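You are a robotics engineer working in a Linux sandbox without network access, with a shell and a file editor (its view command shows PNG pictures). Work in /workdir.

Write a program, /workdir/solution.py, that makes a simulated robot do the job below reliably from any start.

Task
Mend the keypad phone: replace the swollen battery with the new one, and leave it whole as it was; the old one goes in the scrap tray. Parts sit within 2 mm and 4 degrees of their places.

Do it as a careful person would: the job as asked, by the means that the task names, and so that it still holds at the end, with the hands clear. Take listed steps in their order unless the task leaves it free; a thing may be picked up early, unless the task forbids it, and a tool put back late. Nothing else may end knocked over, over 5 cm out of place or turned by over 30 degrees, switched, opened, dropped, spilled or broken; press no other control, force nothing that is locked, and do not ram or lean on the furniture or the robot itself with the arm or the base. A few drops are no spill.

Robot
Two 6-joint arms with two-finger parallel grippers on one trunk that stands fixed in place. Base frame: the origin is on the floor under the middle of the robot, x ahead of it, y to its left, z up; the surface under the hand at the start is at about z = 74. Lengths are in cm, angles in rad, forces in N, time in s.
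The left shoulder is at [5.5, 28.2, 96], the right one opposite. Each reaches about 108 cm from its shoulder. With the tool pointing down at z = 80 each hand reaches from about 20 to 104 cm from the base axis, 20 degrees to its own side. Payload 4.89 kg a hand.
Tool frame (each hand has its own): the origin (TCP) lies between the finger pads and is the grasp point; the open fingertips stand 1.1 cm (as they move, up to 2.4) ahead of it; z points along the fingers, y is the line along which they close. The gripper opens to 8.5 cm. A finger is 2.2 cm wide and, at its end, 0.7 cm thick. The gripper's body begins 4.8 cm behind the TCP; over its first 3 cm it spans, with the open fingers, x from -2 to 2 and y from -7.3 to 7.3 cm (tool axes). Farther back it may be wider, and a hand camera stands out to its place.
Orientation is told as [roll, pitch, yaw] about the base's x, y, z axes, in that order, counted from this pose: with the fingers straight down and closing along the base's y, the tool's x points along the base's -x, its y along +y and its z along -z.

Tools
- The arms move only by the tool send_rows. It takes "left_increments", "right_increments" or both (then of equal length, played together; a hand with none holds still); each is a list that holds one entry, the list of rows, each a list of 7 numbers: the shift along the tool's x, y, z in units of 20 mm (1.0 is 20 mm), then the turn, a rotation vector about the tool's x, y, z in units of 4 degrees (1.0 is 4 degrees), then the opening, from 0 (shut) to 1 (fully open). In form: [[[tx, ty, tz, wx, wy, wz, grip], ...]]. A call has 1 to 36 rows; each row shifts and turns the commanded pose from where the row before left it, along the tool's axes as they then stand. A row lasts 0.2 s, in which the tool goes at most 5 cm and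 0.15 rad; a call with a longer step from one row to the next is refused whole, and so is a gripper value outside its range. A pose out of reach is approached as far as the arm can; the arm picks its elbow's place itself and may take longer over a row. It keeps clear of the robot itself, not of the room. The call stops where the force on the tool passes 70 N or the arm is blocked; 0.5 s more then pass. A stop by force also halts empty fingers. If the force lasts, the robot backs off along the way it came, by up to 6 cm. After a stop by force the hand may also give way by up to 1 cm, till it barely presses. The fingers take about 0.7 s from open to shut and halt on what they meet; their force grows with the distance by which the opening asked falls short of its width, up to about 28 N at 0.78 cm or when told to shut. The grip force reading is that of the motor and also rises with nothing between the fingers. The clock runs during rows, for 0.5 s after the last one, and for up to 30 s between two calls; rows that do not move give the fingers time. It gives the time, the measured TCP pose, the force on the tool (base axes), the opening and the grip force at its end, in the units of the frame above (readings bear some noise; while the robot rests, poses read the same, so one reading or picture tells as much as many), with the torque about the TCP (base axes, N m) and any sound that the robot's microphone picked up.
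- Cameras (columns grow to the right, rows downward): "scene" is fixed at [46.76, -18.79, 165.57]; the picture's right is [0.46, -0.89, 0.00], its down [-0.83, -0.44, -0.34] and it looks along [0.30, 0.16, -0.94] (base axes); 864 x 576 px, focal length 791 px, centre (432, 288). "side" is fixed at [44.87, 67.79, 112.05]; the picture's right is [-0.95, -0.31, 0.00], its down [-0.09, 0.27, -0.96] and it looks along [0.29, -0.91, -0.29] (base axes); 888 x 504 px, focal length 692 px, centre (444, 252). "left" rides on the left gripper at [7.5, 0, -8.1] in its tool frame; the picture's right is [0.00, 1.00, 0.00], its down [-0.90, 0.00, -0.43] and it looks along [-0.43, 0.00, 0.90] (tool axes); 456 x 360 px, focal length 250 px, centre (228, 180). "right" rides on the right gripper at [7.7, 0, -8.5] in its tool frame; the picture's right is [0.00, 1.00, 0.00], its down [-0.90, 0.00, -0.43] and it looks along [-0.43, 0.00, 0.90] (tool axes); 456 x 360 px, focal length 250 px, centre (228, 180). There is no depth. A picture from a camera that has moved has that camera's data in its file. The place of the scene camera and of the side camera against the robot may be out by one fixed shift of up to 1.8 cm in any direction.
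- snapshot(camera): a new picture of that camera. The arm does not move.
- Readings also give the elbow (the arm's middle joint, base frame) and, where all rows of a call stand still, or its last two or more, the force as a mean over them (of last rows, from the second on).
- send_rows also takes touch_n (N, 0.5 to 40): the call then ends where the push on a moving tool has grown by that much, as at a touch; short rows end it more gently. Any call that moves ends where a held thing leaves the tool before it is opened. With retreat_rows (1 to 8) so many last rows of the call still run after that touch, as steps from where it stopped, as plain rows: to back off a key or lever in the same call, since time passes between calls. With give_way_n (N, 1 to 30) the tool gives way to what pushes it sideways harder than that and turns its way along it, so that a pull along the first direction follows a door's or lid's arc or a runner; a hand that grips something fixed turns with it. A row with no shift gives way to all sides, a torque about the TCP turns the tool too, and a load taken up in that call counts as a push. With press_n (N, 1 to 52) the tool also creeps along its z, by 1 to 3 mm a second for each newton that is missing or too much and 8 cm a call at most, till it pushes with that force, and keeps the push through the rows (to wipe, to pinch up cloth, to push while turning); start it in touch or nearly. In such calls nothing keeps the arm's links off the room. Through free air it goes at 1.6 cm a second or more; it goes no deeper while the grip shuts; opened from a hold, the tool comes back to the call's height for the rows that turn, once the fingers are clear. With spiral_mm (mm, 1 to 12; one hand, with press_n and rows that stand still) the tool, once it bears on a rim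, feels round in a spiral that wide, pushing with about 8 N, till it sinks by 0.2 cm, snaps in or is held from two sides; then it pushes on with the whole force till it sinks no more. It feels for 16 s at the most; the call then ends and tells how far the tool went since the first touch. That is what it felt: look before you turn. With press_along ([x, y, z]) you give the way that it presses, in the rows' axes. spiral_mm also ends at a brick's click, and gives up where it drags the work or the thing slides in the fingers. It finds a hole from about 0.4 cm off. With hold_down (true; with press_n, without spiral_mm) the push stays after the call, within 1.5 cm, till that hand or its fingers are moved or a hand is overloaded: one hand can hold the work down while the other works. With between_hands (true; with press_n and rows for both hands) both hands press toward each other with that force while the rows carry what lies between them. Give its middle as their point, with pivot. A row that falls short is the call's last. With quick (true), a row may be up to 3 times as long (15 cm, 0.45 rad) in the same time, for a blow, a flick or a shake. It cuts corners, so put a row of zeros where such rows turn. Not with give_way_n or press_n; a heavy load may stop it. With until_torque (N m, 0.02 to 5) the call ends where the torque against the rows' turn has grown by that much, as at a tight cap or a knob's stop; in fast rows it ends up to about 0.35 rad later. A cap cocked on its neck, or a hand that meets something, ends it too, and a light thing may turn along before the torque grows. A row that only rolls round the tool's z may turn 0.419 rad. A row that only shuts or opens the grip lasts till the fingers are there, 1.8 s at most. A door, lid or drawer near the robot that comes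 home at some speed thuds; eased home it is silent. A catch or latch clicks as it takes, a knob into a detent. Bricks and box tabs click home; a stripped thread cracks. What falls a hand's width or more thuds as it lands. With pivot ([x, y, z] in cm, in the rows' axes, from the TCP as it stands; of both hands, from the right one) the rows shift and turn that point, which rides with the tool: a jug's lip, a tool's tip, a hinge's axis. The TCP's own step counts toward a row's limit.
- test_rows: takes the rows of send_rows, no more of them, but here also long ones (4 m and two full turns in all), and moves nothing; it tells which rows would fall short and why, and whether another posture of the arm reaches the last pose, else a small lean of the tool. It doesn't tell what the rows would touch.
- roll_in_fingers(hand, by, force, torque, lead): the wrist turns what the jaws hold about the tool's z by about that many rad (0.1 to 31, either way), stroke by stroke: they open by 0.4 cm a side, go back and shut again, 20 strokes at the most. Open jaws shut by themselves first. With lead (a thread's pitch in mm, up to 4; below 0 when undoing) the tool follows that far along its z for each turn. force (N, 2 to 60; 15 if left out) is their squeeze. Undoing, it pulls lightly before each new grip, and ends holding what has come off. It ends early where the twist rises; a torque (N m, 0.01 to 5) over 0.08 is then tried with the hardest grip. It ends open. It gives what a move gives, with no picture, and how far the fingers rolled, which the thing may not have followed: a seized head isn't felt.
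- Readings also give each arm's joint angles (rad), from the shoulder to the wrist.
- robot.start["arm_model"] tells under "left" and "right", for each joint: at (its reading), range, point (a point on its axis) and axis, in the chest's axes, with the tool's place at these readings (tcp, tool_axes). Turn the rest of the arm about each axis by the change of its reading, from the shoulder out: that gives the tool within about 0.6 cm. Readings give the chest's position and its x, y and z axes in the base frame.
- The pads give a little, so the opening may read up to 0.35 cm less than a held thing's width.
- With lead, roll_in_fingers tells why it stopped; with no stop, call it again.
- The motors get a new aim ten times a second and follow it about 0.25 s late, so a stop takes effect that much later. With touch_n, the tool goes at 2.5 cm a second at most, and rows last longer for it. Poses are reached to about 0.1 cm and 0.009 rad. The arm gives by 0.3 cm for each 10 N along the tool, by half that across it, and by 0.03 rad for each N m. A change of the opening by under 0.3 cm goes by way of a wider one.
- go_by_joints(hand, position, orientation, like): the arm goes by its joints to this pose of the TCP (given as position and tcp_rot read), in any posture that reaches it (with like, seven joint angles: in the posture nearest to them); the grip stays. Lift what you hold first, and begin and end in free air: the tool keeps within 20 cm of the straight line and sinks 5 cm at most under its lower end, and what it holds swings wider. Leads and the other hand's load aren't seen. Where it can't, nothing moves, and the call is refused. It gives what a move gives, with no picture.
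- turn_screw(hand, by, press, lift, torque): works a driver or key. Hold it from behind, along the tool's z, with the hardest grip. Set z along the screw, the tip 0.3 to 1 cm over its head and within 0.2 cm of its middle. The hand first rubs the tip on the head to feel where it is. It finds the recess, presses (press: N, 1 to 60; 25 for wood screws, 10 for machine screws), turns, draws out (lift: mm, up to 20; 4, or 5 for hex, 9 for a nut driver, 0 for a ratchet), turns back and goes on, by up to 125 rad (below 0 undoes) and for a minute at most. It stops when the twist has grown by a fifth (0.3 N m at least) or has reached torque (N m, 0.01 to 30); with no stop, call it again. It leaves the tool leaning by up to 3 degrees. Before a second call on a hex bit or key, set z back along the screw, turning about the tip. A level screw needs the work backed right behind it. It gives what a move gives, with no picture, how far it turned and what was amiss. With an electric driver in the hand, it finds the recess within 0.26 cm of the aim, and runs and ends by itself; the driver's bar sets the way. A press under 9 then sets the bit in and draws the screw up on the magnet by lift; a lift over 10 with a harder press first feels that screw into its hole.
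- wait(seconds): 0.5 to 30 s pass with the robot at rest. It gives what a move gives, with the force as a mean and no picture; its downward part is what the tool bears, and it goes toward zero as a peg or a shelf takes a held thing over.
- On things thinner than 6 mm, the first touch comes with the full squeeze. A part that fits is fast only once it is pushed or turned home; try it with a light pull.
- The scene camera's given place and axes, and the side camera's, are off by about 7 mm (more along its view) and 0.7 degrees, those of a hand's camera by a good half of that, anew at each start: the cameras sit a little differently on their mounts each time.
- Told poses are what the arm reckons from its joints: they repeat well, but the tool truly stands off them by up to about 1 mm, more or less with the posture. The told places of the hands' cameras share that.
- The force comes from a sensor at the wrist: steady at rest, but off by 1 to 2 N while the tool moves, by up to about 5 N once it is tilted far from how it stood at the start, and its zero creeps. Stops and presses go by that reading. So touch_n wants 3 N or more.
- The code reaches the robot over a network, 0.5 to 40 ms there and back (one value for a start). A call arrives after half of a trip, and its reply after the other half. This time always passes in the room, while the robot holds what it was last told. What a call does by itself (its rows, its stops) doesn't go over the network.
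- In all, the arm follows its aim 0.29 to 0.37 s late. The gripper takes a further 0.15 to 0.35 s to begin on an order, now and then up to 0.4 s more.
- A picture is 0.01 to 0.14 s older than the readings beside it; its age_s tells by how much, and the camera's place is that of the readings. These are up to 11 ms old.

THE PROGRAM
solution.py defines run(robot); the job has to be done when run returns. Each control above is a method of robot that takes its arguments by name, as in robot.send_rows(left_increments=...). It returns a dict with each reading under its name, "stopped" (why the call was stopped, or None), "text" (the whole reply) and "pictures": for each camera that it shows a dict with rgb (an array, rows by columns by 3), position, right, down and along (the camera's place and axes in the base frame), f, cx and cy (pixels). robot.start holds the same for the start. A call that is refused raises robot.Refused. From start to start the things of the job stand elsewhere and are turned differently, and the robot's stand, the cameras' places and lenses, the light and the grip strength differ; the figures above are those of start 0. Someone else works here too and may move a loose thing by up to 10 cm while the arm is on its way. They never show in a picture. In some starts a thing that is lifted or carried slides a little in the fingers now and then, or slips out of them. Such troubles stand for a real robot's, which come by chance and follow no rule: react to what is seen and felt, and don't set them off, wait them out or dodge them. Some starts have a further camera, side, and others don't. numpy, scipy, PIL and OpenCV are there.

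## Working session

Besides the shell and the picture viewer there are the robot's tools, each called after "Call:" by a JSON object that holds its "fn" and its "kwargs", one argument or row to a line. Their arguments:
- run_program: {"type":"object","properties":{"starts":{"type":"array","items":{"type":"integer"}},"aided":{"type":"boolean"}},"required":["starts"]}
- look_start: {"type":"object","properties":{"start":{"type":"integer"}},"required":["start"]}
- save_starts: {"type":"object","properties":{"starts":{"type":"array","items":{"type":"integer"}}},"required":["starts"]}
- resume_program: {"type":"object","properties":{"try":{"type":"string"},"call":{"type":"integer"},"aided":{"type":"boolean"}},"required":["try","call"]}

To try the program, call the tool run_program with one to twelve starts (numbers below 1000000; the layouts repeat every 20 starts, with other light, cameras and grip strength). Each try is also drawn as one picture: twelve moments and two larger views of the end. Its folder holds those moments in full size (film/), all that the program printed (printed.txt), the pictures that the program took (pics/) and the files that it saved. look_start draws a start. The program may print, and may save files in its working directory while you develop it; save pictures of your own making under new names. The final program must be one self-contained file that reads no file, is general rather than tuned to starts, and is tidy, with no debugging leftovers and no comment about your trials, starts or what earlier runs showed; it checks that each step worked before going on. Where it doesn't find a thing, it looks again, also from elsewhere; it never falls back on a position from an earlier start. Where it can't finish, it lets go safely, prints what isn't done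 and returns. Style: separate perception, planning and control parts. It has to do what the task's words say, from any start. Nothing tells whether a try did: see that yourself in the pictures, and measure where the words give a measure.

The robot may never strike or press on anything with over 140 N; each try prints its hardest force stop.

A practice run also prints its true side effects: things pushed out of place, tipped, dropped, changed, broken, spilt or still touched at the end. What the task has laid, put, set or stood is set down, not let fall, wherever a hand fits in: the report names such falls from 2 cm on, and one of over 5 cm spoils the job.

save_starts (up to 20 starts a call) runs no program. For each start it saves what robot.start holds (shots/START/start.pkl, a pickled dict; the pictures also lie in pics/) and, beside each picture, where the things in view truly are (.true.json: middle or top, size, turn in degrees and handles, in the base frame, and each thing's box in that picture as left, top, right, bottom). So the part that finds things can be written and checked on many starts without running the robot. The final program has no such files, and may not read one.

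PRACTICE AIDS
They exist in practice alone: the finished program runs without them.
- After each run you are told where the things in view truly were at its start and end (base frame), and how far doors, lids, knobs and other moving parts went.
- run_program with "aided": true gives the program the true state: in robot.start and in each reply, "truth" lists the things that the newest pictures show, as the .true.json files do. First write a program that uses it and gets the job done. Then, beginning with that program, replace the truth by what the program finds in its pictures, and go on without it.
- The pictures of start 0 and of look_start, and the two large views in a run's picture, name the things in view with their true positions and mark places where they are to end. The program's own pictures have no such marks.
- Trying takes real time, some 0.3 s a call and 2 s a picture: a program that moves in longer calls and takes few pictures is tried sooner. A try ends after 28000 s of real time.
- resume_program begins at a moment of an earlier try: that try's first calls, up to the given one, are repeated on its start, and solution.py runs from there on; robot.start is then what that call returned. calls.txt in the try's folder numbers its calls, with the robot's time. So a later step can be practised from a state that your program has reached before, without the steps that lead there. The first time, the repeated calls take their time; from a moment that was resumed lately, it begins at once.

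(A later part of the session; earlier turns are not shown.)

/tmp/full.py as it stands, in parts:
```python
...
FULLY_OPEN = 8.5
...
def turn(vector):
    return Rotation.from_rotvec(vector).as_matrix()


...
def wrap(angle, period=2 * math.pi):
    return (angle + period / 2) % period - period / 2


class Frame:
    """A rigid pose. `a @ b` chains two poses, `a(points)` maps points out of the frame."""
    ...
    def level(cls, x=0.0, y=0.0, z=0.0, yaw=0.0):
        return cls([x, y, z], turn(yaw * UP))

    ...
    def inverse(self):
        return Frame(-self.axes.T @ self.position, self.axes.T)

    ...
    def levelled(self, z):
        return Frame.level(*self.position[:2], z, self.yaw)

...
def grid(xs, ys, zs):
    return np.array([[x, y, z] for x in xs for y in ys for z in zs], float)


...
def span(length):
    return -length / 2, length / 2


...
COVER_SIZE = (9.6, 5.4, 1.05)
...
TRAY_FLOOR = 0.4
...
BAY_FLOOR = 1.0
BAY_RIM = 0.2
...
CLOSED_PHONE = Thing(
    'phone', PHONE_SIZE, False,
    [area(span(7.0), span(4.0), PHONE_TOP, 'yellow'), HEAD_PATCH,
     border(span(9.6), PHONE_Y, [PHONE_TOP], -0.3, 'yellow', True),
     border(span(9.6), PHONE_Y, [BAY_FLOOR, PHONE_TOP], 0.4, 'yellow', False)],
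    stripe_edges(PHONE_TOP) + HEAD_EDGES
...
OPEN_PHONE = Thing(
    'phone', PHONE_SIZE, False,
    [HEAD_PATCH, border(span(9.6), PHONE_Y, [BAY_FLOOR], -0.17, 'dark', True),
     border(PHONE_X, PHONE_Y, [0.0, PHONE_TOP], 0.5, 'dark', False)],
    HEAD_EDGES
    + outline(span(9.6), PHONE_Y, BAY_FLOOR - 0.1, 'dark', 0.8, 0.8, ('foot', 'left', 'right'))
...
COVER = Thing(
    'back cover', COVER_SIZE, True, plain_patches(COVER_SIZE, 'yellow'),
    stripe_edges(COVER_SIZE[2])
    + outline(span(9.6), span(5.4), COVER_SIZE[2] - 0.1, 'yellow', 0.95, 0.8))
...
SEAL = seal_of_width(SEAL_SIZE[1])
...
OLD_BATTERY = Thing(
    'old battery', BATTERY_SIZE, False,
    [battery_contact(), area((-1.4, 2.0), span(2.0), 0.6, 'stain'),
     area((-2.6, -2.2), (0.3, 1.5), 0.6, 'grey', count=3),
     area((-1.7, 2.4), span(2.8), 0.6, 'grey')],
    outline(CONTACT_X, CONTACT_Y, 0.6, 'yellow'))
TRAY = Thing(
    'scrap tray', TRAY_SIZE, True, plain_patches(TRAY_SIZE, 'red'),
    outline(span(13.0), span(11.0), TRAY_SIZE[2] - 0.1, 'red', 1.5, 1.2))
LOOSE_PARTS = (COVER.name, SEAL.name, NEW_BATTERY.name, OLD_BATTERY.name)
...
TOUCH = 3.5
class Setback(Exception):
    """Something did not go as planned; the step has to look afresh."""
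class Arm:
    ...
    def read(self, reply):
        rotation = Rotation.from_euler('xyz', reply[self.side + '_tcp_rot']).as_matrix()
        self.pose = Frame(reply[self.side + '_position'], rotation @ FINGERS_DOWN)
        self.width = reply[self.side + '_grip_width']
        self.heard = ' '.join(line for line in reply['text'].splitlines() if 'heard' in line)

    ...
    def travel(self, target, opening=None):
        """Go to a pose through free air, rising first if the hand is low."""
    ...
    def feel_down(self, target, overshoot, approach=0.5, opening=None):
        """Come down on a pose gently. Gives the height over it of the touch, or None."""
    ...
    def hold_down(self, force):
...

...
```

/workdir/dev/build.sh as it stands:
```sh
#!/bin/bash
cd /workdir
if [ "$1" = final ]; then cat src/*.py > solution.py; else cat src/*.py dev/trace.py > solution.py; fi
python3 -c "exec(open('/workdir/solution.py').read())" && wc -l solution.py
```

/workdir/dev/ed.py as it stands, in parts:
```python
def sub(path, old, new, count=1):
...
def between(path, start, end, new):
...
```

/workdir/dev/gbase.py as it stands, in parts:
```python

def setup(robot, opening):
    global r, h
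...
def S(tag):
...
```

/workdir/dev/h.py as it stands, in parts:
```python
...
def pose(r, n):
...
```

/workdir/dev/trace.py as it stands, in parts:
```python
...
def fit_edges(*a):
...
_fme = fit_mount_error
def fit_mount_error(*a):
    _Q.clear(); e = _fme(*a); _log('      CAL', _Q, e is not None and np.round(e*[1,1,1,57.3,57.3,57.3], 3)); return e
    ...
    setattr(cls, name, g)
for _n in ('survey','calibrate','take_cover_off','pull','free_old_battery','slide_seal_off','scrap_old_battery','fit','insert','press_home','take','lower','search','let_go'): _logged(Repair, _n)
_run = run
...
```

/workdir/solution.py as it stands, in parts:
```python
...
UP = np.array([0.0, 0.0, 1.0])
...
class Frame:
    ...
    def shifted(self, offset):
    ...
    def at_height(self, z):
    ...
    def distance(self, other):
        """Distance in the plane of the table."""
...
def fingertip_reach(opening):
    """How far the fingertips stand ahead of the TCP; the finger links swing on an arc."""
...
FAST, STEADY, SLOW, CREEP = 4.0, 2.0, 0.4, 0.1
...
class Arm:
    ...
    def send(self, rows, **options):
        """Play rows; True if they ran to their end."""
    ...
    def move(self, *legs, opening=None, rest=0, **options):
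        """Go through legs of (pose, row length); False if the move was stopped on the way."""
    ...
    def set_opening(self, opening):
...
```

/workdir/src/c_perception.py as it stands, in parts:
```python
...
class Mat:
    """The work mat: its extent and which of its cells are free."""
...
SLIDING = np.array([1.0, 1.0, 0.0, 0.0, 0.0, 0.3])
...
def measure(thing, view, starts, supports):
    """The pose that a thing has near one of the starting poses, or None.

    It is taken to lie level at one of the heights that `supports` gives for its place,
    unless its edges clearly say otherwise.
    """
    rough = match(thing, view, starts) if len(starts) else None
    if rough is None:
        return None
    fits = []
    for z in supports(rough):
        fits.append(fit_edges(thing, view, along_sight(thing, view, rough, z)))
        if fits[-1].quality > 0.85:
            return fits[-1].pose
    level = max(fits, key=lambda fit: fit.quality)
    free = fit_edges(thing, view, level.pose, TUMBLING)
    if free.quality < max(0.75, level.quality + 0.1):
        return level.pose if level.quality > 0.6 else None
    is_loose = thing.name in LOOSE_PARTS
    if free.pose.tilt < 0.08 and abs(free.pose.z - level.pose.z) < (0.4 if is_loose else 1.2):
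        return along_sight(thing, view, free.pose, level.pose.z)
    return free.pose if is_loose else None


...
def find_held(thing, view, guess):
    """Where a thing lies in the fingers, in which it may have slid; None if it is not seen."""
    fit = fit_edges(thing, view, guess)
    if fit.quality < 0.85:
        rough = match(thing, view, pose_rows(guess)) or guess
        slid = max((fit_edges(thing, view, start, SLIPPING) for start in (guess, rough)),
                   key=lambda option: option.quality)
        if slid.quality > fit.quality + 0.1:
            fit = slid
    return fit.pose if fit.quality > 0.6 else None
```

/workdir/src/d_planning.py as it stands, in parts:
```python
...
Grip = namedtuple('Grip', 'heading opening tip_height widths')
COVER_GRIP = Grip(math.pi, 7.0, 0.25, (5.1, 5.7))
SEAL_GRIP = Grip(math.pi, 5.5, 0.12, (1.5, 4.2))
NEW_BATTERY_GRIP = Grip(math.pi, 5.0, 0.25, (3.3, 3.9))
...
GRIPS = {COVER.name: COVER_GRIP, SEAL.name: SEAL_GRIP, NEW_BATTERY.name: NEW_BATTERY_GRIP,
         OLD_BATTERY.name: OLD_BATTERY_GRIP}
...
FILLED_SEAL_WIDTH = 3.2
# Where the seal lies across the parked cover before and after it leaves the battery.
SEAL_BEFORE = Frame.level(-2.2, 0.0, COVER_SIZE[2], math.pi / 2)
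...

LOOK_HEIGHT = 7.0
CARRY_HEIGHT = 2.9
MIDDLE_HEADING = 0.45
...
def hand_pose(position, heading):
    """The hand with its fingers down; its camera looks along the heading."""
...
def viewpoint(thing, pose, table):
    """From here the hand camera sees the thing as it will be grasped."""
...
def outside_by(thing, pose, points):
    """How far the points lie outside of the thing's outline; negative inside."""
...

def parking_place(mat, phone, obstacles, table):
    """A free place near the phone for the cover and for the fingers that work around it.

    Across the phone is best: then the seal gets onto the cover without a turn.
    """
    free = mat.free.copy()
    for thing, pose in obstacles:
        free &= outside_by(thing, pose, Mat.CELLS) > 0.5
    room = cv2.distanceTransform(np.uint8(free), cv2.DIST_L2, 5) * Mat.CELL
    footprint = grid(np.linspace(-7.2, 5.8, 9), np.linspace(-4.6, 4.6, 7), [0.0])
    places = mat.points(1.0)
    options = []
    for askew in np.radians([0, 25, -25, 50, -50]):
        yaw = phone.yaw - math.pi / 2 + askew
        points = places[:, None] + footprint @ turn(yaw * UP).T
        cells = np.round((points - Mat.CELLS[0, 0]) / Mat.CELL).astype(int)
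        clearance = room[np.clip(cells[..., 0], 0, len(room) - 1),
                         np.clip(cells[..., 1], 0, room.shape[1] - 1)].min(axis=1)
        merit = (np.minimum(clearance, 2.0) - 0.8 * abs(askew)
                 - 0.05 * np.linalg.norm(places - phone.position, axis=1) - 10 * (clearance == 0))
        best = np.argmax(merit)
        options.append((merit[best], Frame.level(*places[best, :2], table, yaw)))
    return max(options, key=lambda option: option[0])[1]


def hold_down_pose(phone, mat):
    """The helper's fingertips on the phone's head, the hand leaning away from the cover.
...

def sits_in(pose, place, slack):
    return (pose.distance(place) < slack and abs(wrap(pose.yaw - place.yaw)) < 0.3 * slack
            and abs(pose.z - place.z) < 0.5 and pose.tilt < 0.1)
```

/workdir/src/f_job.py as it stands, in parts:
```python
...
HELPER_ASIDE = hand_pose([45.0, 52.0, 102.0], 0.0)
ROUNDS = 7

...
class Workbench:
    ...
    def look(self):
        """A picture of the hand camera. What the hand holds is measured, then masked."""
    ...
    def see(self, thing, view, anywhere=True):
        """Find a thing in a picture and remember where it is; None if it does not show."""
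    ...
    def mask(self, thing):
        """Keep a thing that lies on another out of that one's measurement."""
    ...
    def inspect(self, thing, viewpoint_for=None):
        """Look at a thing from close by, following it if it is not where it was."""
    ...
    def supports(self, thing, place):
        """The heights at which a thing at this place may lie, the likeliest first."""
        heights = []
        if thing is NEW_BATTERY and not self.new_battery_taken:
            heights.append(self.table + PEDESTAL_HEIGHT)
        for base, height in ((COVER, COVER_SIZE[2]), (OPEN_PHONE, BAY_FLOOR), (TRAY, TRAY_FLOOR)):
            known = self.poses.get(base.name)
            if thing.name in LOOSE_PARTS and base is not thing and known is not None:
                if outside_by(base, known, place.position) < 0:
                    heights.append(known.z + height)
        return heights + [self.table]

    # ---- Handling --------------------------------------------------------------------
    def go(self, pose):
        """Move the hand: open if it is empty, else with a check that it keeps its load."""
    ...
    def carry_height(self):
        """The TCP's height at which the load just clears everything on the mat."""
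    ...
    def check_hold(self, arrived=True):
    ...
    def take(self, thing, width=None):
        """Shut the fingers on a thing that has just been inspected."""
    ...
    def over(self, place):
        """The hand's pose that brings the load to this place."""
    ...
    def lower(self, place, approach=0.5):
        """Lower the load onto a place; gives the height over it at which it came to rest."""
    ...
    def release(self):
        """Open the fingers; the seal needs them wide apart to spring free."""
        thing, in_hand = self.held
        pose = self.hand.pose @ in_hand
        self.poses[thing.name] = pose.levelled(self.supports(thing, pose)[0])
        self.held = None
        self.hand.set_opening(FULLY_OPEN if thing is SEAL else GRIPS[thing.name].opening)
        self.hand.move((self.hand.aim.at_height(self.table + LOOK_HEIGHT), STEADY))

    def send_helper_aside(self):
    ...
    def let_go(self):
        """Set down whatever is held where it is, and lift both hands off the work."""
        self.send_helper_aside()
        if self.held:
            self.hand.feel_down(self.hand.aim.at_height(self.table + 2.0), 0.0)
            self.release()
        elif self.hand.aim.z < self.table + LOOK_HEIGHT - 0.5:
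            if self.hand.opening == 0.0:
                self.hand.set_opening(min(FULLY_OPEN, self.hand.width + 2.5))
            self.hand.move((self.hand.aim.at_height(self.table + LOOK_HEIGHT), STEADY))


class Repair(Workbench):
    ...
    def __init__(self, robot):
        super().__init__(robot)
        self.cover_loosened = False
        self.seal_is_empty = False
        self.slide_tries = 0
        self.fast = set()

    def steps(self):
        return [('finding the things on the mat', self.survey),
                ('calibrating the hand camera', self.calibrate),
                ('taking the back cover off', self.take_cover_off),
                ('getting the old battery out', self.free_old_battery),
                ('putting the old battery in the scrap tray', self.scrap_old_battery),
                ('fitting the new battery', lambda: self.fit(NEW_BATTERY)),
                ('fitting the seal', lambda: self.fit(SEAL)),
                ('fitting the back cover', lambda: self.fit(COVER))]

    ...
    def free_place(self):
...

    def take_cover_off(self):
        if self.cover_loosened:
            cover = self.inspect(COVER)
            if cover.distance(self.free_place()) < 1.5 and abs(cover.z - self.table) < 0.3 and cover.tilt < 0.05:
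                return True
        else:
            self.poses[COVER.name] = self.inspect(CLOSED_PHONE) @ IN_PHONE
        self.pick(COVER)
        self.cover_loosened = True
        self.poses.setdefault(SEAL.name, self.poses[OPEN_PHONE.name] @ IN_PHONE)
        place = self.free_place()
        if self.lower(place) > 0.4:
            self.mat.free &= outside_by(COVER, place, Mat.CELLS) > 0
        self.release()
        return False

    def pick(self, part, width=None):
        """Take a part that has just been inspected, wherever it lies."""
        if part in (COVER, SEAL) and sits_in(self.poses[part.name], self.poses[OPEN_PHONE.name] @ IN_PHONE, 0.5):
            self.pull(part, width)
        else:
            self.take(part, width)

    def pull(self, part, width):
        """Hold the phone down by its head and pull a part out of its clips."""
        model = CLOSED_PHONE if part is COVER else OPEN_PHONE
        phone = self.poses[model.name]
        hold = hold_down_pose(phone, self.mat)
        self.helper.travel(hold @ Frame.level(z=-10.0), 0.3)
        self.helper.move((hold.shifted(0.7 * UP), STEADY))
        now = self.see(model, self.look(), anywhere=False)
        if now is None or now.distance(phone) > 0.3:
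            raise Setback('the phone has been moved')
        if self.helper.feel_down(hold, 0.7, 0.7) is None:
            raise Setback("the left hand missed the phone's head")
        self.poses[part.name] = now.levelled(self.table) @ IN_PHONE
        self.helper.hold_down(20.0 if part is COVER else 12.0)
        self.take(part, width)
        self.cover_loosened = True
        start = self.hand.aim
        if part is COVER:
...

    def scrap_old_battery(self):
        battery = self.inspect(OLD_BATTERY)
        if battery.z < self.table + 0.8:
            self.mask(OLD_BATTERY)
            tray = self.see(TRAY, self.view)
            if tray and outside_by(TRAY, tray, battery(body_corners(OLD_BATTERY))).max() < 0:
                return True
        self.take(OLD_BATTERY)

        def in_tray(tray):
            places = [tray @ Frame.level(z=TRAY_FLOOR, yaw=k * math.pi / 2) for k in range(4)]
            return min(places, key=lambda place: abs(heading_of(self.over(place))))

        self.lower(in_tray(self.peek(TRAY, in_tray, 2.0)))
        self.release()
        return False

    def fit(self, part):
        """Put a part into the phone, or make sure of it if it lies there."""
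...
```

Call:
{"fn": "resume_program", "kwargs": {
  "try": "041_start1",
  "call": 50,
  "aided": true
}}

```text
start 1: the program ran to its end; ended at 129 s after 25 calls; force stops 0; side effects: kp seal is still touched; picture: runs/044_start1/film.png
truly, at the start (base frame, cm): keypad phone middle [64.8, -8.1, 75.0], turned -67.0 degrees; new battery middle [63.9, 8.8, 75.6], turned -108.0 degrees; yellow back cover middle [65.4, -9.4, 75.5], turned -67.0 degrees; scrap top [72.5, -22.0, 74.4], turned -90.0 degrees; nose piece middle [56.2, 25.0, 75.6], turned -90.0 degrees; tool housing middle [75.5, 25.0, 79.0], turned -90.0 degrees; ball bearing middle [56.2, 32.0, 75.5], turned -90.0 degrees; battery board middle [63.9, 8.8, 74.6], turned -108.0 degrees; knurled chuck nut middle [69.0, 28.5, 75.3], turned -90.0 degrees; chuck body middle [62.5, 32.0, 75.4], turned -90.0 degrees; grey parts board middle [66.0, 28.5, 75.4], turned -90.0 degrees; winding rod middle [75.6, 31.9, 79.2], turned -90.0 degrees; scrap tray middle [72.5, -22.0, 75.2], turned -90.0 degrees; leaflet middle [93.4, 43.5, 87.3], turned -90.0 degrees
truly, at the end (base frame, cm): keypad phone middle [64.8, -8.1, 75.0], turned -67.0 degrees; new battery middle [63.9, 8.8, 75.6], turned -108.0 degrees; battery seal middle [58.0, -22.1, 75.7], turned -91.0 degrees; yellow back cover middle [56.1, -21.3, 74.5], turned 178.0 degrees; scrap top [72.5, -22.0, 74.4], turned -90.0 degrees; scrap tray middle [72.5, -22.0, 75.2], turned -90.0 degrees; battery board middle [63.9, 8.8, 74.6], turned -108.0 degrees; ball bearing middle [56.2, 32.0, 75.5], turned -90.0 degrees; grey parts board middle [66.0, 58.5, 74.6], turned -90.0 degrees; chuck body middle [62.5, 32.0, 75.4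], turned -90.0 degrees; leaflet middle [95.5, -8.0, 87.3], turned -80.0 degrees; nose piece middle [56.2, 25.0, 75.6], turned -90.0 degrees; grey parts board middle [66.0, 28.5, 75.4], turned -90.0 degrees; knurled chuck nut middle [69.0, 28.5, 75.3], turned -90.0 degrees; winding rod middle [75.6, 31.9, 79.2], turned -90.0 degrees
start t 108.1 z 76.1 w 7.52 gf 0.1 seal ([58.2, -21.4, 75.5], [75.0, 75.9], -92.0, 0) batt None 
asked 6.2 tip 0.1 t 110.3 z 76.97 w 6.28 gf 0.6 seal ([58.2, -21.4, 75.5], [75.0, 75.9], -92.0, 0) batt None 
lift t 111.7 z 77.97 w 6.28 gf 0.3 seal ([58.2, -21.4, 76.5], [76.0, 76.9], -92.0, 0) batt ([58.2, -21.3, 75.3], 0) 
wait t 113.6 z 77.99 w 6.28 gf 0.6 seal ([58.2, -21.4, 76.5], [76.0, 76.9], -92.0, 0) batt ([58.2, -21.3, 75.3], 0) 
wait t 115.6 z 77.99 w 6.28 gf 0.3 seal ([58.2, -21.4, 76.5], [76.0, 76.9], -92.0, 0) batt ([58.2, -21.3, 75.3], 0) 
down t 117.9 z 77.06 w 7.56 gf 0.0 seal ([58.2, -21.4, 75.5], [75.0, 75.9], -93.0, 0) batt None 
asked 6.07 tip 0.1 t 120.1 z 77.05 w 6.12 gf 0.6 seal ([58.2, -21.3, 75.5], [75.0, 75.9], -93.0, 0) batt None 
lift t 121.5 z 77.96 w 6.12 gf 0.9 seal ([58.2, -21.3, 76.0], [75.6, 76.5], -93.0, 0) batt None 
wait t 123.5 z 77.98 w 6.05 gf 0.1 seal ([58.2, -21.4, 75.5], [75.0, 75.9], -93.0, 0) batt None 
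wait t 125.4 z 77.98 w 6.05 gf 0.0 seal ([58.2, -21.4, 75.5], [75.0, 75.9], -93.0, 0) batt None 
down t 128.7 z 77.72 w 7.56 gf 0.0 seal ([58.0, -22.1, 75.7], [75.0, 76.3], -91.0, 4) batt None
```

```bash
cd /workdir; cat > dev/g3.py <<'E'
def run(robot):
    setup(robot, 0.0)
    top = h.aim
    s0 = S('start')
    h.move((top.shifted(0.4*UP), 0.2), (top, 0.4)); S('popped')
    h.set_opening(5.5); S('released')
    for asked, tip in ((4.3, 0.1), (4.25, 0.1), (4.2, 0.1), (4.15, 0.1), (4.1, 0.1), (4.05, 0.1), (4.0, 0.1)):
        start = top.at_height(75.0 + tip + fingertip_reach(4.3))
        h.move((start, STEADY))
        h.set_opening(asked); S(f'asked {asked} tip {tip}')
        h.move((start.shifted(1.0*UP), SLOW)); s = S('lift')
        h.send([[0.0]*6]*10); s = S('wait')
        if s.z > 75.5: h.move((start, STEADY))
        h.set_opening(5.5); s = S('down')
        if s.distance(s0) > 0.5: return
E
cat src/*.py dev/trace.py dev/gbase.py dev/g3.py > solution.py
```

```text
(no output)
```

Call:
{"fn": "resume_program", "kwargs": {
  "try": "041_start19",
  "call": 41,
  "aided": true
}}

```text
start 19: the program ran to its end; ended at 136 s after 69 calls; force stops 0; side effects: kp phone is still touched; picture: runs/045_start19/film.png
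truly, at the start (base frame, cm): keypad phone middle [65.7, -10.3, 75.0], turned -141.0 degrees; new battery middle [59.1, 5.2, 75.6], turned -119.0 degrees; yellow back cover middle [64.6, -11.2, 75.5], turned -141.0 degrees; scrap top [67.5, -27.0, 74.4], turned -90.0 degrees; tool housing middle [70.5, 20.0, 79.0], turned -90.0 degrees; collet middle [57.5, 20.0, 75.1], turned -90.0 degrees; battery board middle [59.1, 5.2, 74.6], turned -119.0 degrees; nose piece middle [51.2, 20.0, 75.6], turned -90.0 degrees; knurled chuck nut middle [64.0, 23.5, 75.3], turned -90.0 degrees; winding rod middle [70.6, 26.9, 79.2], turned -90.0 degrees; grey parts board middle [61.0, 23.5, 75.4], turned -90.0 degrees; chuck body middle [57.5, 27.0, 75.4], turned -90.0 degrees; ball bearing middle [51.2, 27.0, 75.5], turned -90.0 degrees; scrap tray middle [67.5, -27.0, 75.2], turned -90.0 degrees; leaflet middle [90.1, -18.2, 87.3], turned -77.0 degrees; leaflet middle [88.4, 38.5, 87.3], turned -90.0 degrees
truly, at the end (base frame, cm): keypad phone middle [65.9, -10.4, 75.0], turned -142.0 degrees; new battery middle [59.1, 5.2, 75.6], turned -119.0 degrees; battery seal middle [64.7, -11.2, 75.6], turned -142.0 degrees; yellow back cover middle [52.5, -15.6, 74.5], turned 129.0 degrees; scrap top [67.5, -27.0, 74.4], turned -90.0 degrees; scrap tray middle [67.5, -27.0, 75.2], turned -90.0 degrees; battery board middle [59.1, 5.2, 74.6], turned -119.0 degrees; leaflet middle [90.1, -18.2, 87.3], turned -77.0 degrees; tool housing middle [70.5, 20.0, 79.0], turned -90.0 degrees; collet middle [57.5, 20.0, 75.1], turned -90.0 degrees; knurled chuck nut middle [64.0, 23.5, 75.3], turned -90.0 degrees; grey parts board middle [61.0, 23.5, 75.4], turned -90.0 degrees; nose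 piece middle [51.2, 20.0, 75.6], turned -90.0 degrees; winding rod middle [70.6, 26.9, 79.2], turned -90.0 degrees; chuck body middle [57.5, 27.0, 75.4], turned -90.0 degrees; ball bearing middle [51.2, 27.0, 75.5], turned -90.0 degrees
[75.1, 76.0], -142.0, 0) batt None 
asked 4.25 tip 0.1 t 93.5 z 77.28 w 4.32 gf 0.3 seal ([64.7, -11.2, 75.6], [75.1, 76.0], -142.0, 0) batt None 
lift t 94.7 z 78.35 w 4.32 gf 0.5 seal ([64.7, -11.2, 76.5], [75.9, 77.0], -142.0, 3) batt ([64.7, -11.2, 75.3], 0) 
wait t 97.4 z 78.35 w 4.32 gf 0.4 seal ([64.7, -11.2, 76.5], [75.9, 77.0], -142.0, 3) batt ([64.7, -11.2, 75.3], 0) 
down t 99.3 z 77.37 w 5.52 gf 0.0 seal ([64.7, -11.2, 75.6], [75.1, 76.0], -142.0, 0) batt None 
asked 4.2 tip 0.1 t 101.4 z 77.31 w 4.25 gf 1.0 seal ([64.7, -11.2, 75.6], [75.1, 76.0], -142.0, 0) batt None 
lift t 102.6 z 78.36 w 4.2 gf 0.0 seal ([64.8, -11.2, 75.7], [75.0, 76.4], -142.0, 4) batt None 
wait t 105.3 z 78.36 w 4.2 gf 0.1 seal ([64.8, -11.2, 75.7], [75.0, 76.4], -142.0, 4) batt None 
down t 106.6 z 78.38 w 5.52 gf 0.0 seal ([64.7, -11.2, 75.6], [75.1, 76.0], -143.0, 0) batt None 
asked 4.15 tip 0.1 t 108.7 z 77.36 w 4.13 gf 0.5 seal ([64.7, -11.2, 75.6], [75.1, 76.1], -142.0, 1) batt None 
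lift t 109.9 z 78.31 w 4.15 gf 0.6 seal ([64.6, -11.2, 76.0], [75.5, 76.6], -142.0, 1) batt None 
wait t 112.6 z 78.31 w 4.13 gf 0.0 seal ([64.7, -11.2, 75.6], [75.1, 76.0], -142.0, 0) batt None 
down t 113.8 z 78.31 w 5.52 gf 0.0 seal ([64.7, -11.2, 75.6], [75.1, 76.0], -142.0, 0) batt None 
asked 4.1 tip 0.1 t 115.9 z 77.32 w 4.13 gf 0.8 seal ([64.7, -11.2, 75.6], [75.1, 76.1], -142.0, 1) batt None 
lift t 117.2 z 78.27 w 4.2 gf 1.7 seal ([64.7, -11.2, 76.0], [75.5, 76.5], -142.0, 1) batt None 
wait t 119.8 z 78.29 w 4.13 gf 0.0 seal ([64.7, -11.2, 75.6], [75.1, 76.0], -142.0, 0) batt None 
down t 121.1 z 78.31 w 5.52 gf 0.1 seal ([64.7, -11.2, 75.6], [75.1, 76.0], -142.0, 0) batt None 
asked 4.05 tip 0.1 t 123.2 z 77.4 w 4.03 gf 1.5 seal ([64.7, -11.1, 75.6], [75.1, 76.1], -142.0, 2) batt None 
lift t 124.5 z 78.32 w 4.03 gf 0.4 seal ([64.7, -11.3, 76.0], [75.3, 76.7], -142.0, 4) batt None 
wait t 127.1 z 78.32 w 4.01 gf 0.1 seal ([64.7, -11.2, 75.6], [75.1, 76.0], -142.0, 0) batt None 
down t 128.4 z 78.34 w 5.52 gf 0.1 seal ([64.7, -11.2, 75.6], [75.1, 76.0], -142.0, 0) batt None 
asked 4.0 tip 0.1 t 131.2 z 77.34 w 4.08 gf 0.7 seal ([64.7, -11.1, 75.6], [75.1, 76.1], -142.0, 1) batt None 
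lift t 132.5 z 78.29 w 4.13 gf 0.9 seal ([64.7, -11.1, 76.0], [75.6, 76.5], -142.0, 1) batt None 
wait t 135.2 z 78.3 w 4.03 gf 0.1 seal ([64.7, -11.2, 75.6], [75.1, 76.0], -142.0, 0) batt None 
down t 136.4 z 78.32 w 5.57 gf 0.1 seal ([64.7, -11.2, 75.6], [75.1, 76.0], -142.0, 0) batt None
```

```bash
cd /workdir; head -12 runs/045_start19/printed.txt; cat > dev/g3.py <<'E'
def run(robot):
    setup(robot, 0.0)
    top = h.aim
    s0 = S('start')
    h.move((top.shifted(0.4*UP), 0.2), (top, 0.4))
    h.set_opening(5.5); S('released')
    for asked, tip in ((4.32, 0.1), (4.3, 0.1), (4.28, 0.1), (4.26, 0.1), (4.24, 0.1), (4.22, 0.1), (4.2, 0.1), (4.17, 0.1)):
        start = top.at_height(75.0 + tip + fingertip_reach(4.3))
        h.move((start, STEADY))
        h.set_opening(asked); w = h.width, r.last['right_grip_force']
        h.move((start.shifted(1.0*UP), SLOW))
        h.send([[0.0]*6]*10); s = S(f'{asked} {w}')
        if s.z > 75.5: h.move((start, STEADY))
        h.set_opening(5.5)
E
cat src/*.py dev/trace.py dev/gbase.py dev/g3.py > solution.py
```

```text
start t 81.4 z 77.59 w 3.84 gf 40.4 seal ([64.7, -11.2, 75.6], [75.2, 76.1], -142.0, 0) batt None heard: pop
popped t 82.7 z 77.59 w 3.79 gf 40.6 seal ([64.7, -11.2, 75.6], [75.2, 76.1], -142.0, 0) batt None 
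released t 83.9 z 77.45 w 5.52 gf 0.0 seal ([64.7, -11.2, 75.6], [75.1, 76.0], -142.0, 0) batt None 
asked 4.3 tip 0.1 t 86.0 z 77.19 w 4.32 gf 0.2 seal ([64.7, -11.2, 75.6], [75.1, 76.0], -142.0, 0) batt None 
lift t 87.3 z 78.23 w 4.32 gf 0.2 seal ([64.7, -11.2, 75.6], [75.1, 76.0], -142.0, 0) batt None 
wait t 90.0 z 78.24 w 4.32 gf 0.0 seal ([64.7, -11.2, 75.6], [75.1, 76.0], -142.0, 0) batt None 
down t 91.2 z 78.26 w 5.52 gf 0.1 seal ([64.7, -11.2, 75.6], [75.1, 76.0], -142.0, 0) batt None 
asked 4.25 tip 0.1 t 93.5 z 77.28 w 4.32 gf 0.3 seal ([64.7, -11.2, 75.6], [75.1, 76.0], -142.0, 0) batt None 
lift t 94.7 z 78.35 w 4.32 gf 0.5 seal ([64.7, -11.2, 76.5], [75.9, 77.0], -142.0, 3) batt ([64.7, -11.2, 75.3], 0) 
wait t 97.4 z 78.35 w 4.32 gf 0.4 seal ([64.7, -11.2, 76.5], [75.9, 77.0], -142.0, 3) batt ([64.7, -11.2, 75.3], 0) 
down t 99.3 z 77.37 w 5.52 gf 0.0 seal ([64.7, -11.2, 75.6], [75.1, 76.0], -142.0, 0) batt None 
asked 4.2 tip 0.1 t 101.4 z 77.31 w 4.25 gf 1.0 seal ([64.7, -11.2, 75.6], [75.1, 76.0], -142.0, 0) batt None 
```

Call:
{"fn": "resume_program", "kwargs": {
  "try": "041_start19",
  "call": 41,
  "aided": true
}}

```text
start 19: the program ran to its end; ended at 142 s after 53 calls; force stops 0; side effects: kp phone is still touched; picture: runs/046_start19/film.png
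truly, at the start (base frame, cm): keypad phone middle [65.7, -10.3, 75.0], turned -141.0 degrees; new battery middle [59.1, 5.2, 75.6], turned -119.0 degrees; yellow back cover middle [64.6, -11.2, 75.5], turned -141.0 degrees; scrap top [67.5, -27.0, 74.4], turned -90.0 degrees; tool housing middle [70.5, 20.0, 79.0], turned -90.0 degrees; collet middle [57.5, 20.0, 75.1], turned -90.0 degrees; battery board middle [59.1, 5.2, 74.6], turned -119.0 degrees; nose piece middle [51.2, 20.0, 75.6], turned -90.0 degrees; knurled chuck nut middle [64.0, 23.5, 75.3], turned -90.0 degrees; winding rod middle [70.6, 26.9, 79.2], turned -90.0 degrees; grey parts board middle [61.0, 23.5, 75.4], turned -90.0 degrees; chuck body middle [57.5, 27.0, 75.4], turned -90.0 degrees; ball bearing middle [51.2, 27.0, 75.5], turned -90.0 degrees; scrap tray middle [67.5, -27.0, 75.2], turned -90.0 degrees; leaflet middle [90.1, -18.2, 87.3], turned -77.0 degrees; leaflet middle [88.4, 38.5, 87.3], turned -90.0 degrees
truly, at the end (base frame, cm): keypad phone middle [65.8, -10.3, 75.0], turned -142.0 degrees; new battery middle [59.1, 5.2, 75.6], turned -119.0 degrees; battery seal middle [64.7, -11.2, 75.6], turned -142.0 degrees; yellow back cover middle [52.5, -15.6, 74.5], turned 129.0 degrees; scrap top [67.5, -27.0, 74.4], turned -90.0 degrees; scrap tray middle [67.5, -27.0, 75.2], turned -90.0 degrees; battery board middle [59.1, 5.2, 74.6], turned -119.0 degrees; leaflet middle [90.1, -18.2, 87.3], turned -77.0 degrees; tool housing middle [70.5, 20.0, 79.0], turned -90.0 degrees; collet middle [57.5, 20.0, 75.1], turned -90.0 degrees; knurled chuck nut middle [64.0, 23.5, 75.3], turned -90.0 degrees; grey parts board middle [61.0, 23.5, 75.4], turned -90.0 degrees; nose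 piece middle [51.2, 20.0, 75.6], turned -90.0 degrees; winding rod middle [70.6, 26.9, 79.2], turned -90.0 degrees; chuck body middle [57.5, 27.0, 75.4], turned -90.0 degrees; ball bearing middle [51.2, 27.0, 75.5], turned -90.0 degrees
start t 81.4 z 77.59 w 3.84 gf 40.4 seal ([64.7, -11.2, 75.6], [75.2, 76.1], -142.0, 0) batt None heard: pop
released t 84.1 z 77.45 w 5.52 gf 0.0 seal ([64.7, -11.2, 75.6], [75.1, 76.0], -142.0, 0) batt None 
4.32 (4.32, 0.3) t 90.0 z 78.27 w 4.32 gf 0.1 seal ([64.7, -11.2, 75.6], [75.1, 76.0], -142.0, 0) batt None 
4.3 (4.32, 0.7) t 97.4 z 78.34 w 4.32 gf 0.1 seal ([64.7, -11.1, 76.4], [75.9, 77.0], -142.0, 4) batt ([64.7, -11.2, 75.3], 0) 
4.28 (4.32, 0.6) t 105.4 z 78.33 w 4.32 gf 0.1 seal ([64.7, -11.2, 75.6], [75.1, 76.0], -143.0, 0) batt None 
4.26 (4.27, 1.3) t 112.5 z 78.38 w 4.25 gf 0.0 seal ([64.7, -11.2, 75.6], [75.1, 76.0], -142.0, 0) batt None 
4.24 (4.25, 0.9) t 119.7 z 78.3 w 4.25 gf 0.0 seal ([64.7, -11.2, 75.6], [75.1, 76.0], -142.0, 0) batt None 
4.22 (4.27, 0.9) t 126.8 z 78.29 w 4.25 gf 0.1 seal ([64.7, -11.2, 75.6], [75.1, 76.0], -142.0, 0) batt None 
4.2 (4.27, 1.7) t 134.0 z 78.33 w 4.25 gf 0.0 seal ([64.7, -11.2, 75.6], [75.1, 76.0], -142.0, 0) batt None 
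4.17 (4.25, 0.3) t 141.1 z 78.33 w 4.25 gf 0.1 seal ([64.7, -11.2, 75.6], [75.1, 76.0], -142.0, 0) batt None
```

Call:
{"fn": "resume_program", "kwargs": {
  "try": "041_start1",
  "call": 41,
  "aided": true
}}

```text
start 1: the program ran to its end; ended at 156 s after 56 calls; force stops 0; side effects: kp phone is still touched; picture: runs/047_start1/film.png
truly, at the start (base frame, cm): keypad phone middle [64.8, -8.1, 75.0], turned -67.0 degrees; new battery middle [63.9, 8.8, 75.6], turned -108.0 degrees; yellow back cover middle [65.4, -9.4, 75.5], turned -67.0 degrees; scrap top [72.5, -22.0, 74.4], turned -90.0 degrees; nose piece middle [56.2, 25.0, 75.6], turned -90.0 degrees; tool housing middle [75.5, 25.0, 79.0], turned -90.0 degrees; ball bearing middle [56.2, 32.0, 75.5], turned -90.0 degrees; battery board middle [63.9, 8.8, 74.6], turned -108.0 degrees; knurled chuck nut middle [69.0, 28.5, 75.3], turned -90.0 degrees; chuck body middle [62.5, 32.0, 75.4], turned -90.0 degrees; grey parts board middle [66.0, 28.5, 75.4], turned -90.0 degrees; winding rod middle [75.6, 31.9, 79.2], turned -90.0 degrees; scrap tray middle [72.5, -22.0, 75.2], turned -90.0 degrees; leaflet middle [93.4, 43.5, 87.3], turned -90.0 degrees
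truly, at the end (base frame, cm): keypad phone middle [64.8, -8.2, 75.0], turned -68.0 degrees; new battery middle [63.9, 8.8, 75.6], turned -108.0 degrees; battery seal middle [65.4, -9.5, 75.6], turned -67.0 degrees; yellow back cover middle [56.0, -21.3, 74.5], turned 178.0 degrees; scrap top [72.5, -22.0, 74.4], turned -90.0 degrees; battery board middle [63.9, 8.8, 74.6], turned -108.0 degrees; scrap tray middle [72.5, -22.0, 75.2], turned -90.0 degrees; nose piece middle [56.2, 25.0, 75.6], turned -90.0 degrees; leaflet middle [95.5, -8.0, 87.3], turned -80.0 degrees; tool housing middle [75.5, 25.0, 79.0], turned -90.0 degrees; grey parts board middle [66.0, 28.5, 75.4], turned -90.0 degrees; knurled chuck nut middle [69.0, 28.5, 75.3], turned -90.0 degrees; chuck body middle [62.5, 32.0, 75.4], turned -90.0 degrees; ball bearing middle [56.2, 32.0, 75.5], turned -90.0 degrees; winding rod middle [75.6, 31.9, 79.2], turned -90.0 degrees
start t 86.5 z 77.58 w 3.8 gf 25.8 seal ([65.4, -9.5, 75.6], [75.2, 76.1], -67.0, 0) batt None heard: pop
released t 90.8 z 77.65 w 5.56 gf 0.0 seal ([65.4, -9.4, 75.6], [75.1, 76.0], -67.0, 0) batt None 
4.32 (4.36, 0.9) t 97.0 z 78.29 w 4.36 gf 0.1 seal ([65.4, -9.4, 75.6], [75.1, 76.0], -67.0, 0) batt None 
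4.3 (4.36, 0.0) t 104.6 z 78.29 w 4.36 gf 0.0 seal ([65.4, -9.4, 75.6], [75.1, 76.0], -67.0, 0) batt None 
4.28 (4.28, 1.2) t 112.2 z 78.27 w 4.28 gf 0.6 seal ([65.3, -9.4, 76.5], [76.0, 76.9], -67.0, 0) batt ([65.4, -9.4, 75.4], 2) 
4.26 (4.28, 0.6) t 120.7 z 78.26 w 4.28 gf 0.6 seal ([65.4, -9.4, 76.5], [76.0, 76.9], -67.0, 0) batt ([65.4, -9.4, 75.4], 1) 
4.24 (4.28, 0.1) t 129.4 z 78.33 w 4.28 gf 0.1 seal ([65.3, -9.5, 75.6], [75.1, 76.0], -67.0, 0) batt None 
4.22 (4.25, 0.2) t 137.2 z 78.31 w 4.25 gf 0.8 seal ([65.4, -9.5, 76.5], [76.1, 77.0], -67.0, 0) batt None 
4.2 (4.25, 0.1) t 145.7 z 78.32 w 4.28 gf 0.4 seal ([65.4, -9.5, 76.4], [75.9, 76.8], -67.0, 0) batt None 
4.17 (4.28, 2.6) t 154.2 z 78.34 w 4.19 gf 0.0 seal ([65.4, -9.5, 75.6], [75.1, 76.0], -67.0, 0) batt None
```

```bash
cd /workdir; cat dev/ed.py; grep -h -B3 -A3 "heard: pop" runs/041_start1/log.txt runs/038_start12/log.txt | sed -E 's/ +/ /g' | cut -c1-150; cp -r src src_v041
```

```text
def sub(path, old, new, count=1):
    path = '/workdir/src/'+path if '/' not in path else path
    s = open(path).read(); assert old in s, 'NOT FOUND: '+old[:80]; open(path,'w').write(s.replace(old, new, count))
def between(path, start, end, new):
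    path = '/workdir/src/'+path if '/' not in path else path
    s = open(path).read(); a = s.index(start); b = s.index(end, a) if end else len(s); open(path,'w').write(s[:a]+new+s[b:])
B, C, D, E, F = 'b_parts.py', 'c_perception.py', 'd_planning.py', 'e_control.py', 'f_job.py'
take back cover
 22 [43.0] r n=12 touch_n p=[65.3 -9.41 77.4 ] F=[ 0.6 -0.1 0. ] w=7.04 gf=0.1 
 23 [45.4] r n=1 p=[65.4 -9.34 77.46] F=[-0.1 2.9 1.6] w=5.4 gf=24.4 
 24 [48.1] r n=10 p=[65.34 -9.44 78.93] F=[ 0.1 0.3 -0.3] w=5.4 gf=25.1 heard: pop
 25 [50.0] l n=6 p=[60.65 1.81 86.37] F=[-0.3 2. -2.4] w=1.01 gf=0.0 
 26 [53.7] l n=15 p=[ 44.93 51.98 102.15] F=[ 0.2 -0.2 -0.9] w=1.01 gf=0.0 
lower
--
 39 [80.7] l n=5 press_n,press_along,hold_down p=[62.49 -2.57 78.67] F=[-3.6 3. 11.1] w=0.16 gf=4.4 
take seal
 40 [83.5] r n=10 touch_n p=[65.36 -9.42 77.52] F=[0.7 0.3 0.8] w=5.53 gf=0.1 
 41 [86.5] r n=1 p=[65.41 -9.43 77.57] F=[-1.3 -0.1 5.9] w=3.8 gf=25.1 heard: pop
 42 [88.7] r n=7 p=[ 65.73 -10.16 77.65] F=[ 0.2 0.4 -0.4] w=3.89 gf=25.2 
 43 [90.6] l n=6 p=[60.64 1.89 86.79] F=[-0.8 2. -1.7] w=1.01 gf=0.1 
 44 [94.3] l n=15 p=[ 44.99 51.89 102.08] F=[ 1.3 0.8 -1.5] w=1.01 gf=0.1 
--
 21 [39.9] r n=11 touch_n p=[72.24 -9.97 77.24] F=[ 0.2 -0.4 0.4] w=7.01 gf=0.1 
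 22 [42.0] r n=1 p=[72.23 -9.99 77.27] F=[-0.7 -0.1 2.3] w=5.41 gf=24.0 
 23 [43.7] l n=5 press_n,press_along,hold_down p=[73.71 -2.66 78.65] F=[-5.3 1.1 20.8] w=0.13 gf=3.4 
 24 [46.3] r n=10 p=[72.2 -9.94 78.77] F=[-0.1 0.5 -0.4] w=5.41 gf=23.7 heard: pop
 25 [48.9] l n=6 p=[74.49 1.91 86.54] F=[ 1.3 -0.5 1.3] w=0.99 gf=0.0 
 26 [53.0] l n=17 p=[ 44.99 51.9 101.99] F=[ 0.3 -0.6 0.6] w=0.99 gf=0.0 
lower
--
take seal
 39 [76.6] r n=10 touch_n p=[72.21 -9.97 77.4 ] F=[ 0.4 -0.4 0.7] w=5.5 gf=0.0 
 40 [78.7] r n=1 p=[ 72.19 -10.01 77.5 ] F=[ 0.5 0.4 -0.1] w=3.71 gf=24.1 
 41 [80.3] l n=5 press_n,press_along,hold_down p=[73.49 -2.78 78.68] F=[-1.8 0.4 11.9] w=0.06 gf=3.2 heard: pop
 42 [83.0] r n=10 p=[ 72.25 -10.03 78.9 ] F=[ 1. 0.3 -0.6] w=3.81 gf=23.9 
 43 [84.8] l n=6 p=[74.35 1.98 87.08] F=[ 0.9 -0.5 1.1] w=0.99 gf=0.1 
 44 [88.6] l n=16 p=[ 45.3 52.11 102.12] F=[0. 0. 0.3] w=0.99 gf=0.1 
```

```bash
cd /workdir; cat > /tmp/e1.py <<'E'
exec(open('/workdir/dev/ed.py').read())
# ---- planning
sub(D, "SEAL_GRIP = Grip(math.pi, 5.5, 0.12, (1.5, 4.2))", "SEAL_GRIP = Grip(math.pi, 5.5, 0.12, (1.5, 4.5))")
between(D, "# Where the seal lies across the parked", "\nLOOK_HEIGHT", '''# Held by its ends with this opening, and with the fingertips this far below its underside,
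# the seal leaves the battery behind.
LIGHT_GRIP_OPENING, LIGHT_GRIP_DEPTH = 6.07, 0.9

IN_PHONE = Frame.level(z=BAY_FLOOR)
ACROSS_PHONE = Frame.level(z=BAY_FLOOR + BAY_RIM, yaw=-math.pi / 2)
ACROSS_COVER = Frame.level(z=COVER_SIZE[2], yaw=-math.pi / 2)
''')
sub(D, '''    """A free place near the phone for the cover and for the fingers that work around it.

    Across the phone is best: then the seal gets onto the cover without a turn.
    """
''', '''    """A free place near the phone for the cover and for the fingers that work around it."""
''')
sub(D, "np.linspace(-7.2, 5.8, 9)", "np.linspace(-5.6, 5.6, 9)")
sub(D, "yaw = phone.yaw - math.pi / 2 + askew", "yaw = phone.yaw + askew")
sub(D, '''def parking_place(''', '''def gap_between(thing, pose, other, other_pose):
    length, width, _ = other.size
    points = grid(np.linspace(*span(length), 7), np.linspace(*span(width), 5), [0.0])
    return outside_by(thing, pose, other_pose(points)).min()


def parking_place(''')
sub(D, '''def sits_in(pose''', '''def lies_across(seal, phone):
    """Whether both ends of the seal stand out over the phone's sides."""
    offset = (phone @ ACROSS_PHONE).inverse() @ seal
    return (abs(offset.position[0]) < 0.4 and abs(offset.position[1]) < 2.0
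            and abs(wrap(offset.yaw, math.pi)) < 0.15 and seal.tilt < 0.1)


def sits_in(pose''')
# ---- perception
sub(C, '''def fit_mount_error(''', '''def fit_striped(thing, view, pose, freedom=SLIDING):
    """Like fit_edges, but stripes also fit fairly well one stripe off, so that is tried too."""
    fits = [fit_edges(thing, view, pose, freedom)]
    if (thing is COVER or thing is CLOSED_PHONE) and fits[0].quality < 0.95:
        fits += [fit_edges(thing, view, fits[0].pose @ Frame.level(x), freedom) for x in (-1.0, 1.0)]
    return max(fits, key=lambda fit: fit.quality)


def fit_mount_error(''')
sub(C, "fits.append(fit_edges(thing, view, along_sight", "fits.append(fit_striped(thing, view, along_sight")
sub(C, '''    fit = fit_edges(thing, view, guess)
    if fit.quality < 0.85:''', '''    fit = fit_striped(thing, view, guess)
    if fit.quality < 0.85:''')
# ---- job
sub(F, "ROUNDS = 7", "ROUNDS = 10")
sub(F, '''        for base, height in ((COVER, COVER_SIZE[2]), (OPEN_PHONE, BAY_FLOOR), (TRAY, TRAY_FLOOR)):
            known = self.poses.get(base.name)
            if thing.name in LOOSE_PARTS and base is not thing and known is not None:
                if outside_by(base, known, place.position) < 0:
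                    heights.append(known.z + height)
''', '''        for base, height in ((COVER, COVER_SIZE[2]), (OPEN_PHONE, BAY_FLOOR), (TRAY, TRAY_FLOOR)):
            known = self.poses.get(base.name)
            if thing.name in LOOSE_PARTS and base is not thing and known is not None:
                if outside_by(base, known, place.position) < 0:
                    is_askew = place.distance(known) > 0.6 or abs(wrap(place.yaw - known.yaw, math.pi)) > 0.2
                    heights.append(known.z + height + BAY_RIM * (base is OPEN_PHONE and is_askew))
''')
sub(F, '''        """Open the fingers; the seal needs them wide apart to spring free."""
''', '''        """Open the fingers; a squashed seal needs them wide apart to spring free."""
''')
sub(F, '''        self.hand.set_opening(FULLY_OPEN if thing is SEAL else GRIPS[thing.name].opening)
''', '''        is_squashed = thing is SEAL and self.hand.width < FILLED_SEAL_WIDTH
        self.hand.set_opening(FULLY_OPEN if is_squashed else GRIPS[thing.name].opening)
''')
sub(F, '''            if self.hand.opening == 0.0:
                self.hand.set_opening(min(FULLY_OPEN, self.hand.width + 2.5))
''', '''            if self.hand.opening == 0.0 and self.hand.width > 1.0:
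                self.hand.set_opening(min(FULLY_OPEN, self.hand.width + 2.5))
''')
sub(F, '''        self.cover_loosened = False
        self.seal_is_empty = False
        self.slide_tries = 0
        self.fast = set()
''', '''        self.fast = {COVER.name, SEAL.name}
        self.seal_is_empty = False
''')
between(F, "    def take_cover_off(self):", "    def scrap_old_battery", '''    def take_cover_off(self):
        if COVER.name in self.fast:
            self.poses[COVER.name] = self.inspect(CLOSED_PHONE) @ IN_PHONE
        else:
            cover = self.inspect(COVER)
            if cover.distance(self.free_place()) < 1.5 and abs(cover.z - self.table) < 0.3 and cover.tilt < 0.05:
                return True
        self.pick(COVER)
        self.poses.setdefault(SEAL.name, self.poses[OPEN_PHONE.name] @ IN_PHONE)
        place = self.free_place()
        if self.lower(place) > 0.4:
            self.mat.free &= outside_by(COVER, place, Mat.CELLS) > 0
        self.release()
        return False

    def pick(self, part, width=None):
        """Take a part that has just been inspected, wherever it lies."""
        if part is COVER and sits_in(self.poses[part.name], self.poses[OPEN_PHONE.name] @ IN_PHONE, 0.5):
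            self.take_from_clips(COVER)
            self.check_hold(self.hand.move((self.hand.aim.shifted(1.5 * UP), 0.15)))
            self.send_helper_aside()
        else:
            self.take(part, width)

    def take_from_clips(self, part, width=None):
        """Hold the phone down by its head, and take a part that is clipped into it."""
        model = CLOSED_PHONE if part is COVER else OPEN_PHONE
        phone = self.poses[model.name]
        hold = hold_down_pose(phone, self.mat)
        self.helper.travel(hold @ Frame.level(z=-10.0), 0.3)
        self.helper.move((hold.shifted(0.7 * UP), STEADY))
        now = self.see(model, self.look(), anywhere=False)
        if now is None or now.distance(phone) > 0.3:
            raise Setback('the phone has been moved')
        if self.helper.feel_down(hold, 0.7, 0.7) is None:
            raise Setback("the left hand missed the phone's head")
        self.poses[part.name] = now.levelled(self.table) @ IN_PHONE
        self.helper.hold_down(20.0 if part is COVER else 12.0)
        self.take(part, width)
        self.fast.discard(part.name)

    def inspect_seal(self):
        """Inspect the seal and the phone, in one picture if both show there."""
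        self.inspect(SEAL)
        self.mask(SEAL)
        self.see(COVER, self.view, anywhere=False)
        if self.see(OPEN_PHONE, self.view) is None:
            self.inspect(OPEN_PHONE)
            self.inspect(SEAL)
        return self.poses[SEAL.name], self.poses[OPEN_PHONE.name]

    def loosen_seal(self):
        """Pull the seal out of its clips and leave it lying there."""
        self.inspect_seal()
        self.take_from_clips(SEAL, 3.8)
        start = self.hand.aim
        self.check_hold(self.hand.move((start.shifted(0.8 * UP), 0.2), (start.shifted(0.1 * UP), SLOW)))
        self.release()
        self.send_helper_aside()
        return True

    def free_old_battery(self):
        """Get the seal off the old battery, which comes along with it in any firm grip."""
        if OLD_BATTERY.name in self.poses and self.old_battery_is_bare():
            return True
        seal, phone = self.inspect_seal()
        self.poses[OLD_BATTERY.name] = seal
        if lies_across(seal, phone) and not self.seal_is_empty:
            self.lift_seal_off(seal, phone)
            return False
        if sits_in(seal, phone @ IN_PHONE, 0.5):
            self.poses[SEAL.name] = seal.at_height(phone.z + BAY_FLOOR + BAY_RIM / 2)
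        self.take(SEAL, 3.8)
        self.seal_is_empty = self.hand.width < FILLED_SEAL_WIDTH
        if self.seal_is_empty:
            self.lower(self.poses[COVER.name] @ ACROSS_COVER)
        else:
            del self.poses[OLD_BATTERY.name]
            self.lay_seal_across(phone)
        self.release()
        return False

    def old_battery_is_bare(self):
        if self.seal_is_empty:
            self.inspect(OLD_BATTERY)
        else:
            self.go(viewpoint(OLD_BATTERY, self.poses[OLD_BATTERY.name], self.table))
            if self.see(OLD_BATTERY, self.look()) is None:
                return False
        seal = self.see(SEAL, self.view)
        return seal is None or gap_between(SEAL, seal, OLD_BATTERY, self.poses[OLD_BATTERY.name]) > 1.3

    def lay_seal_across(self, phone):
        """The filled seal creeps out of the fingers as it hangs, so it goes low and briefly."""
        start, target = self.hand.aim, self.over(phone @ ACROSS_PHONE)
        if start.distance(target) < 3.0:
            legs = [(start.at_height(max(start.z + 0.1, target.z) + 0.55), SLOW)]
        else:
            clear = self.carry_height()
            legs = [(start.at_height(clear), 1.0), (target.at_height(clear), 3.0)]
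        self.check_hold(self.hand.move(*legs, (target.shifted(0.35 * UP), 1.0), (target, SLOW), rest=1))

    def lift_seal_off(self, seal, phone):
        """Take the seal so lightly by its ends that the battery stays, and lay it on the cover.

        The fingers reach down past the phone's sides, so that it cannot slip off their tips.
        """
        reach = fingertip_reach(LIGHT_GRIP_OPENING)
        start = phone @ hand_pose([phone.inverse()(seal.position)[0], 0.0, ACROSS_PHONE.z], math.pi)
        end = self.poses[COVER.name] @ hand_pose(ACROSS_COVER.position, math.pi)
        start, end = (pose.shifted((reach - LIGHT_GRIP_DEPTH) * UP) for pose in (start, end))
        self.hand.travel(start.at_height(self.table + LOOK_HEIGHT), 7.5)
        if not self.hand.move((start, SLOW), touch_n=TOUCH):
            raise Setback('a finger met something beside the phone')
        self.hand.set_opening(LIGHT_GRIP_OPENING)
        clear = self.table + CARRY_HEIGHT + reach
        self.hand.move((start.at_height(clear), 1.0), (end.at_height(clear), STEADY))
        self.hand.feel_down(end, 0.0, 0.2)
        self.hand.set_opening(7.5)
        self.hand.move((self.hand.aim.at_height(self.table + LOOK_HEIGHT), STEADY))
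        self.poses[SEAL.name] = end @ start.inverse() @ seal

''')
sub(F, '''                ('getting the old battery out', self.free_old_battery),
''', '''                ('loosening the seal', self.loosen_seal),
                ('taking the seal off the old battery', self.free_old_battery),
''')
sub('/workdir/dev/trace.py', "'pull','free_old_battery','slide_seal_off'", "'take_from_clips','loosen_seal','free_old_battery','lift_seal_off','lay_seal_across'")
E
python3 /tmp/e1.py && dev/build.sh
```

```text
1395 solution.py
```

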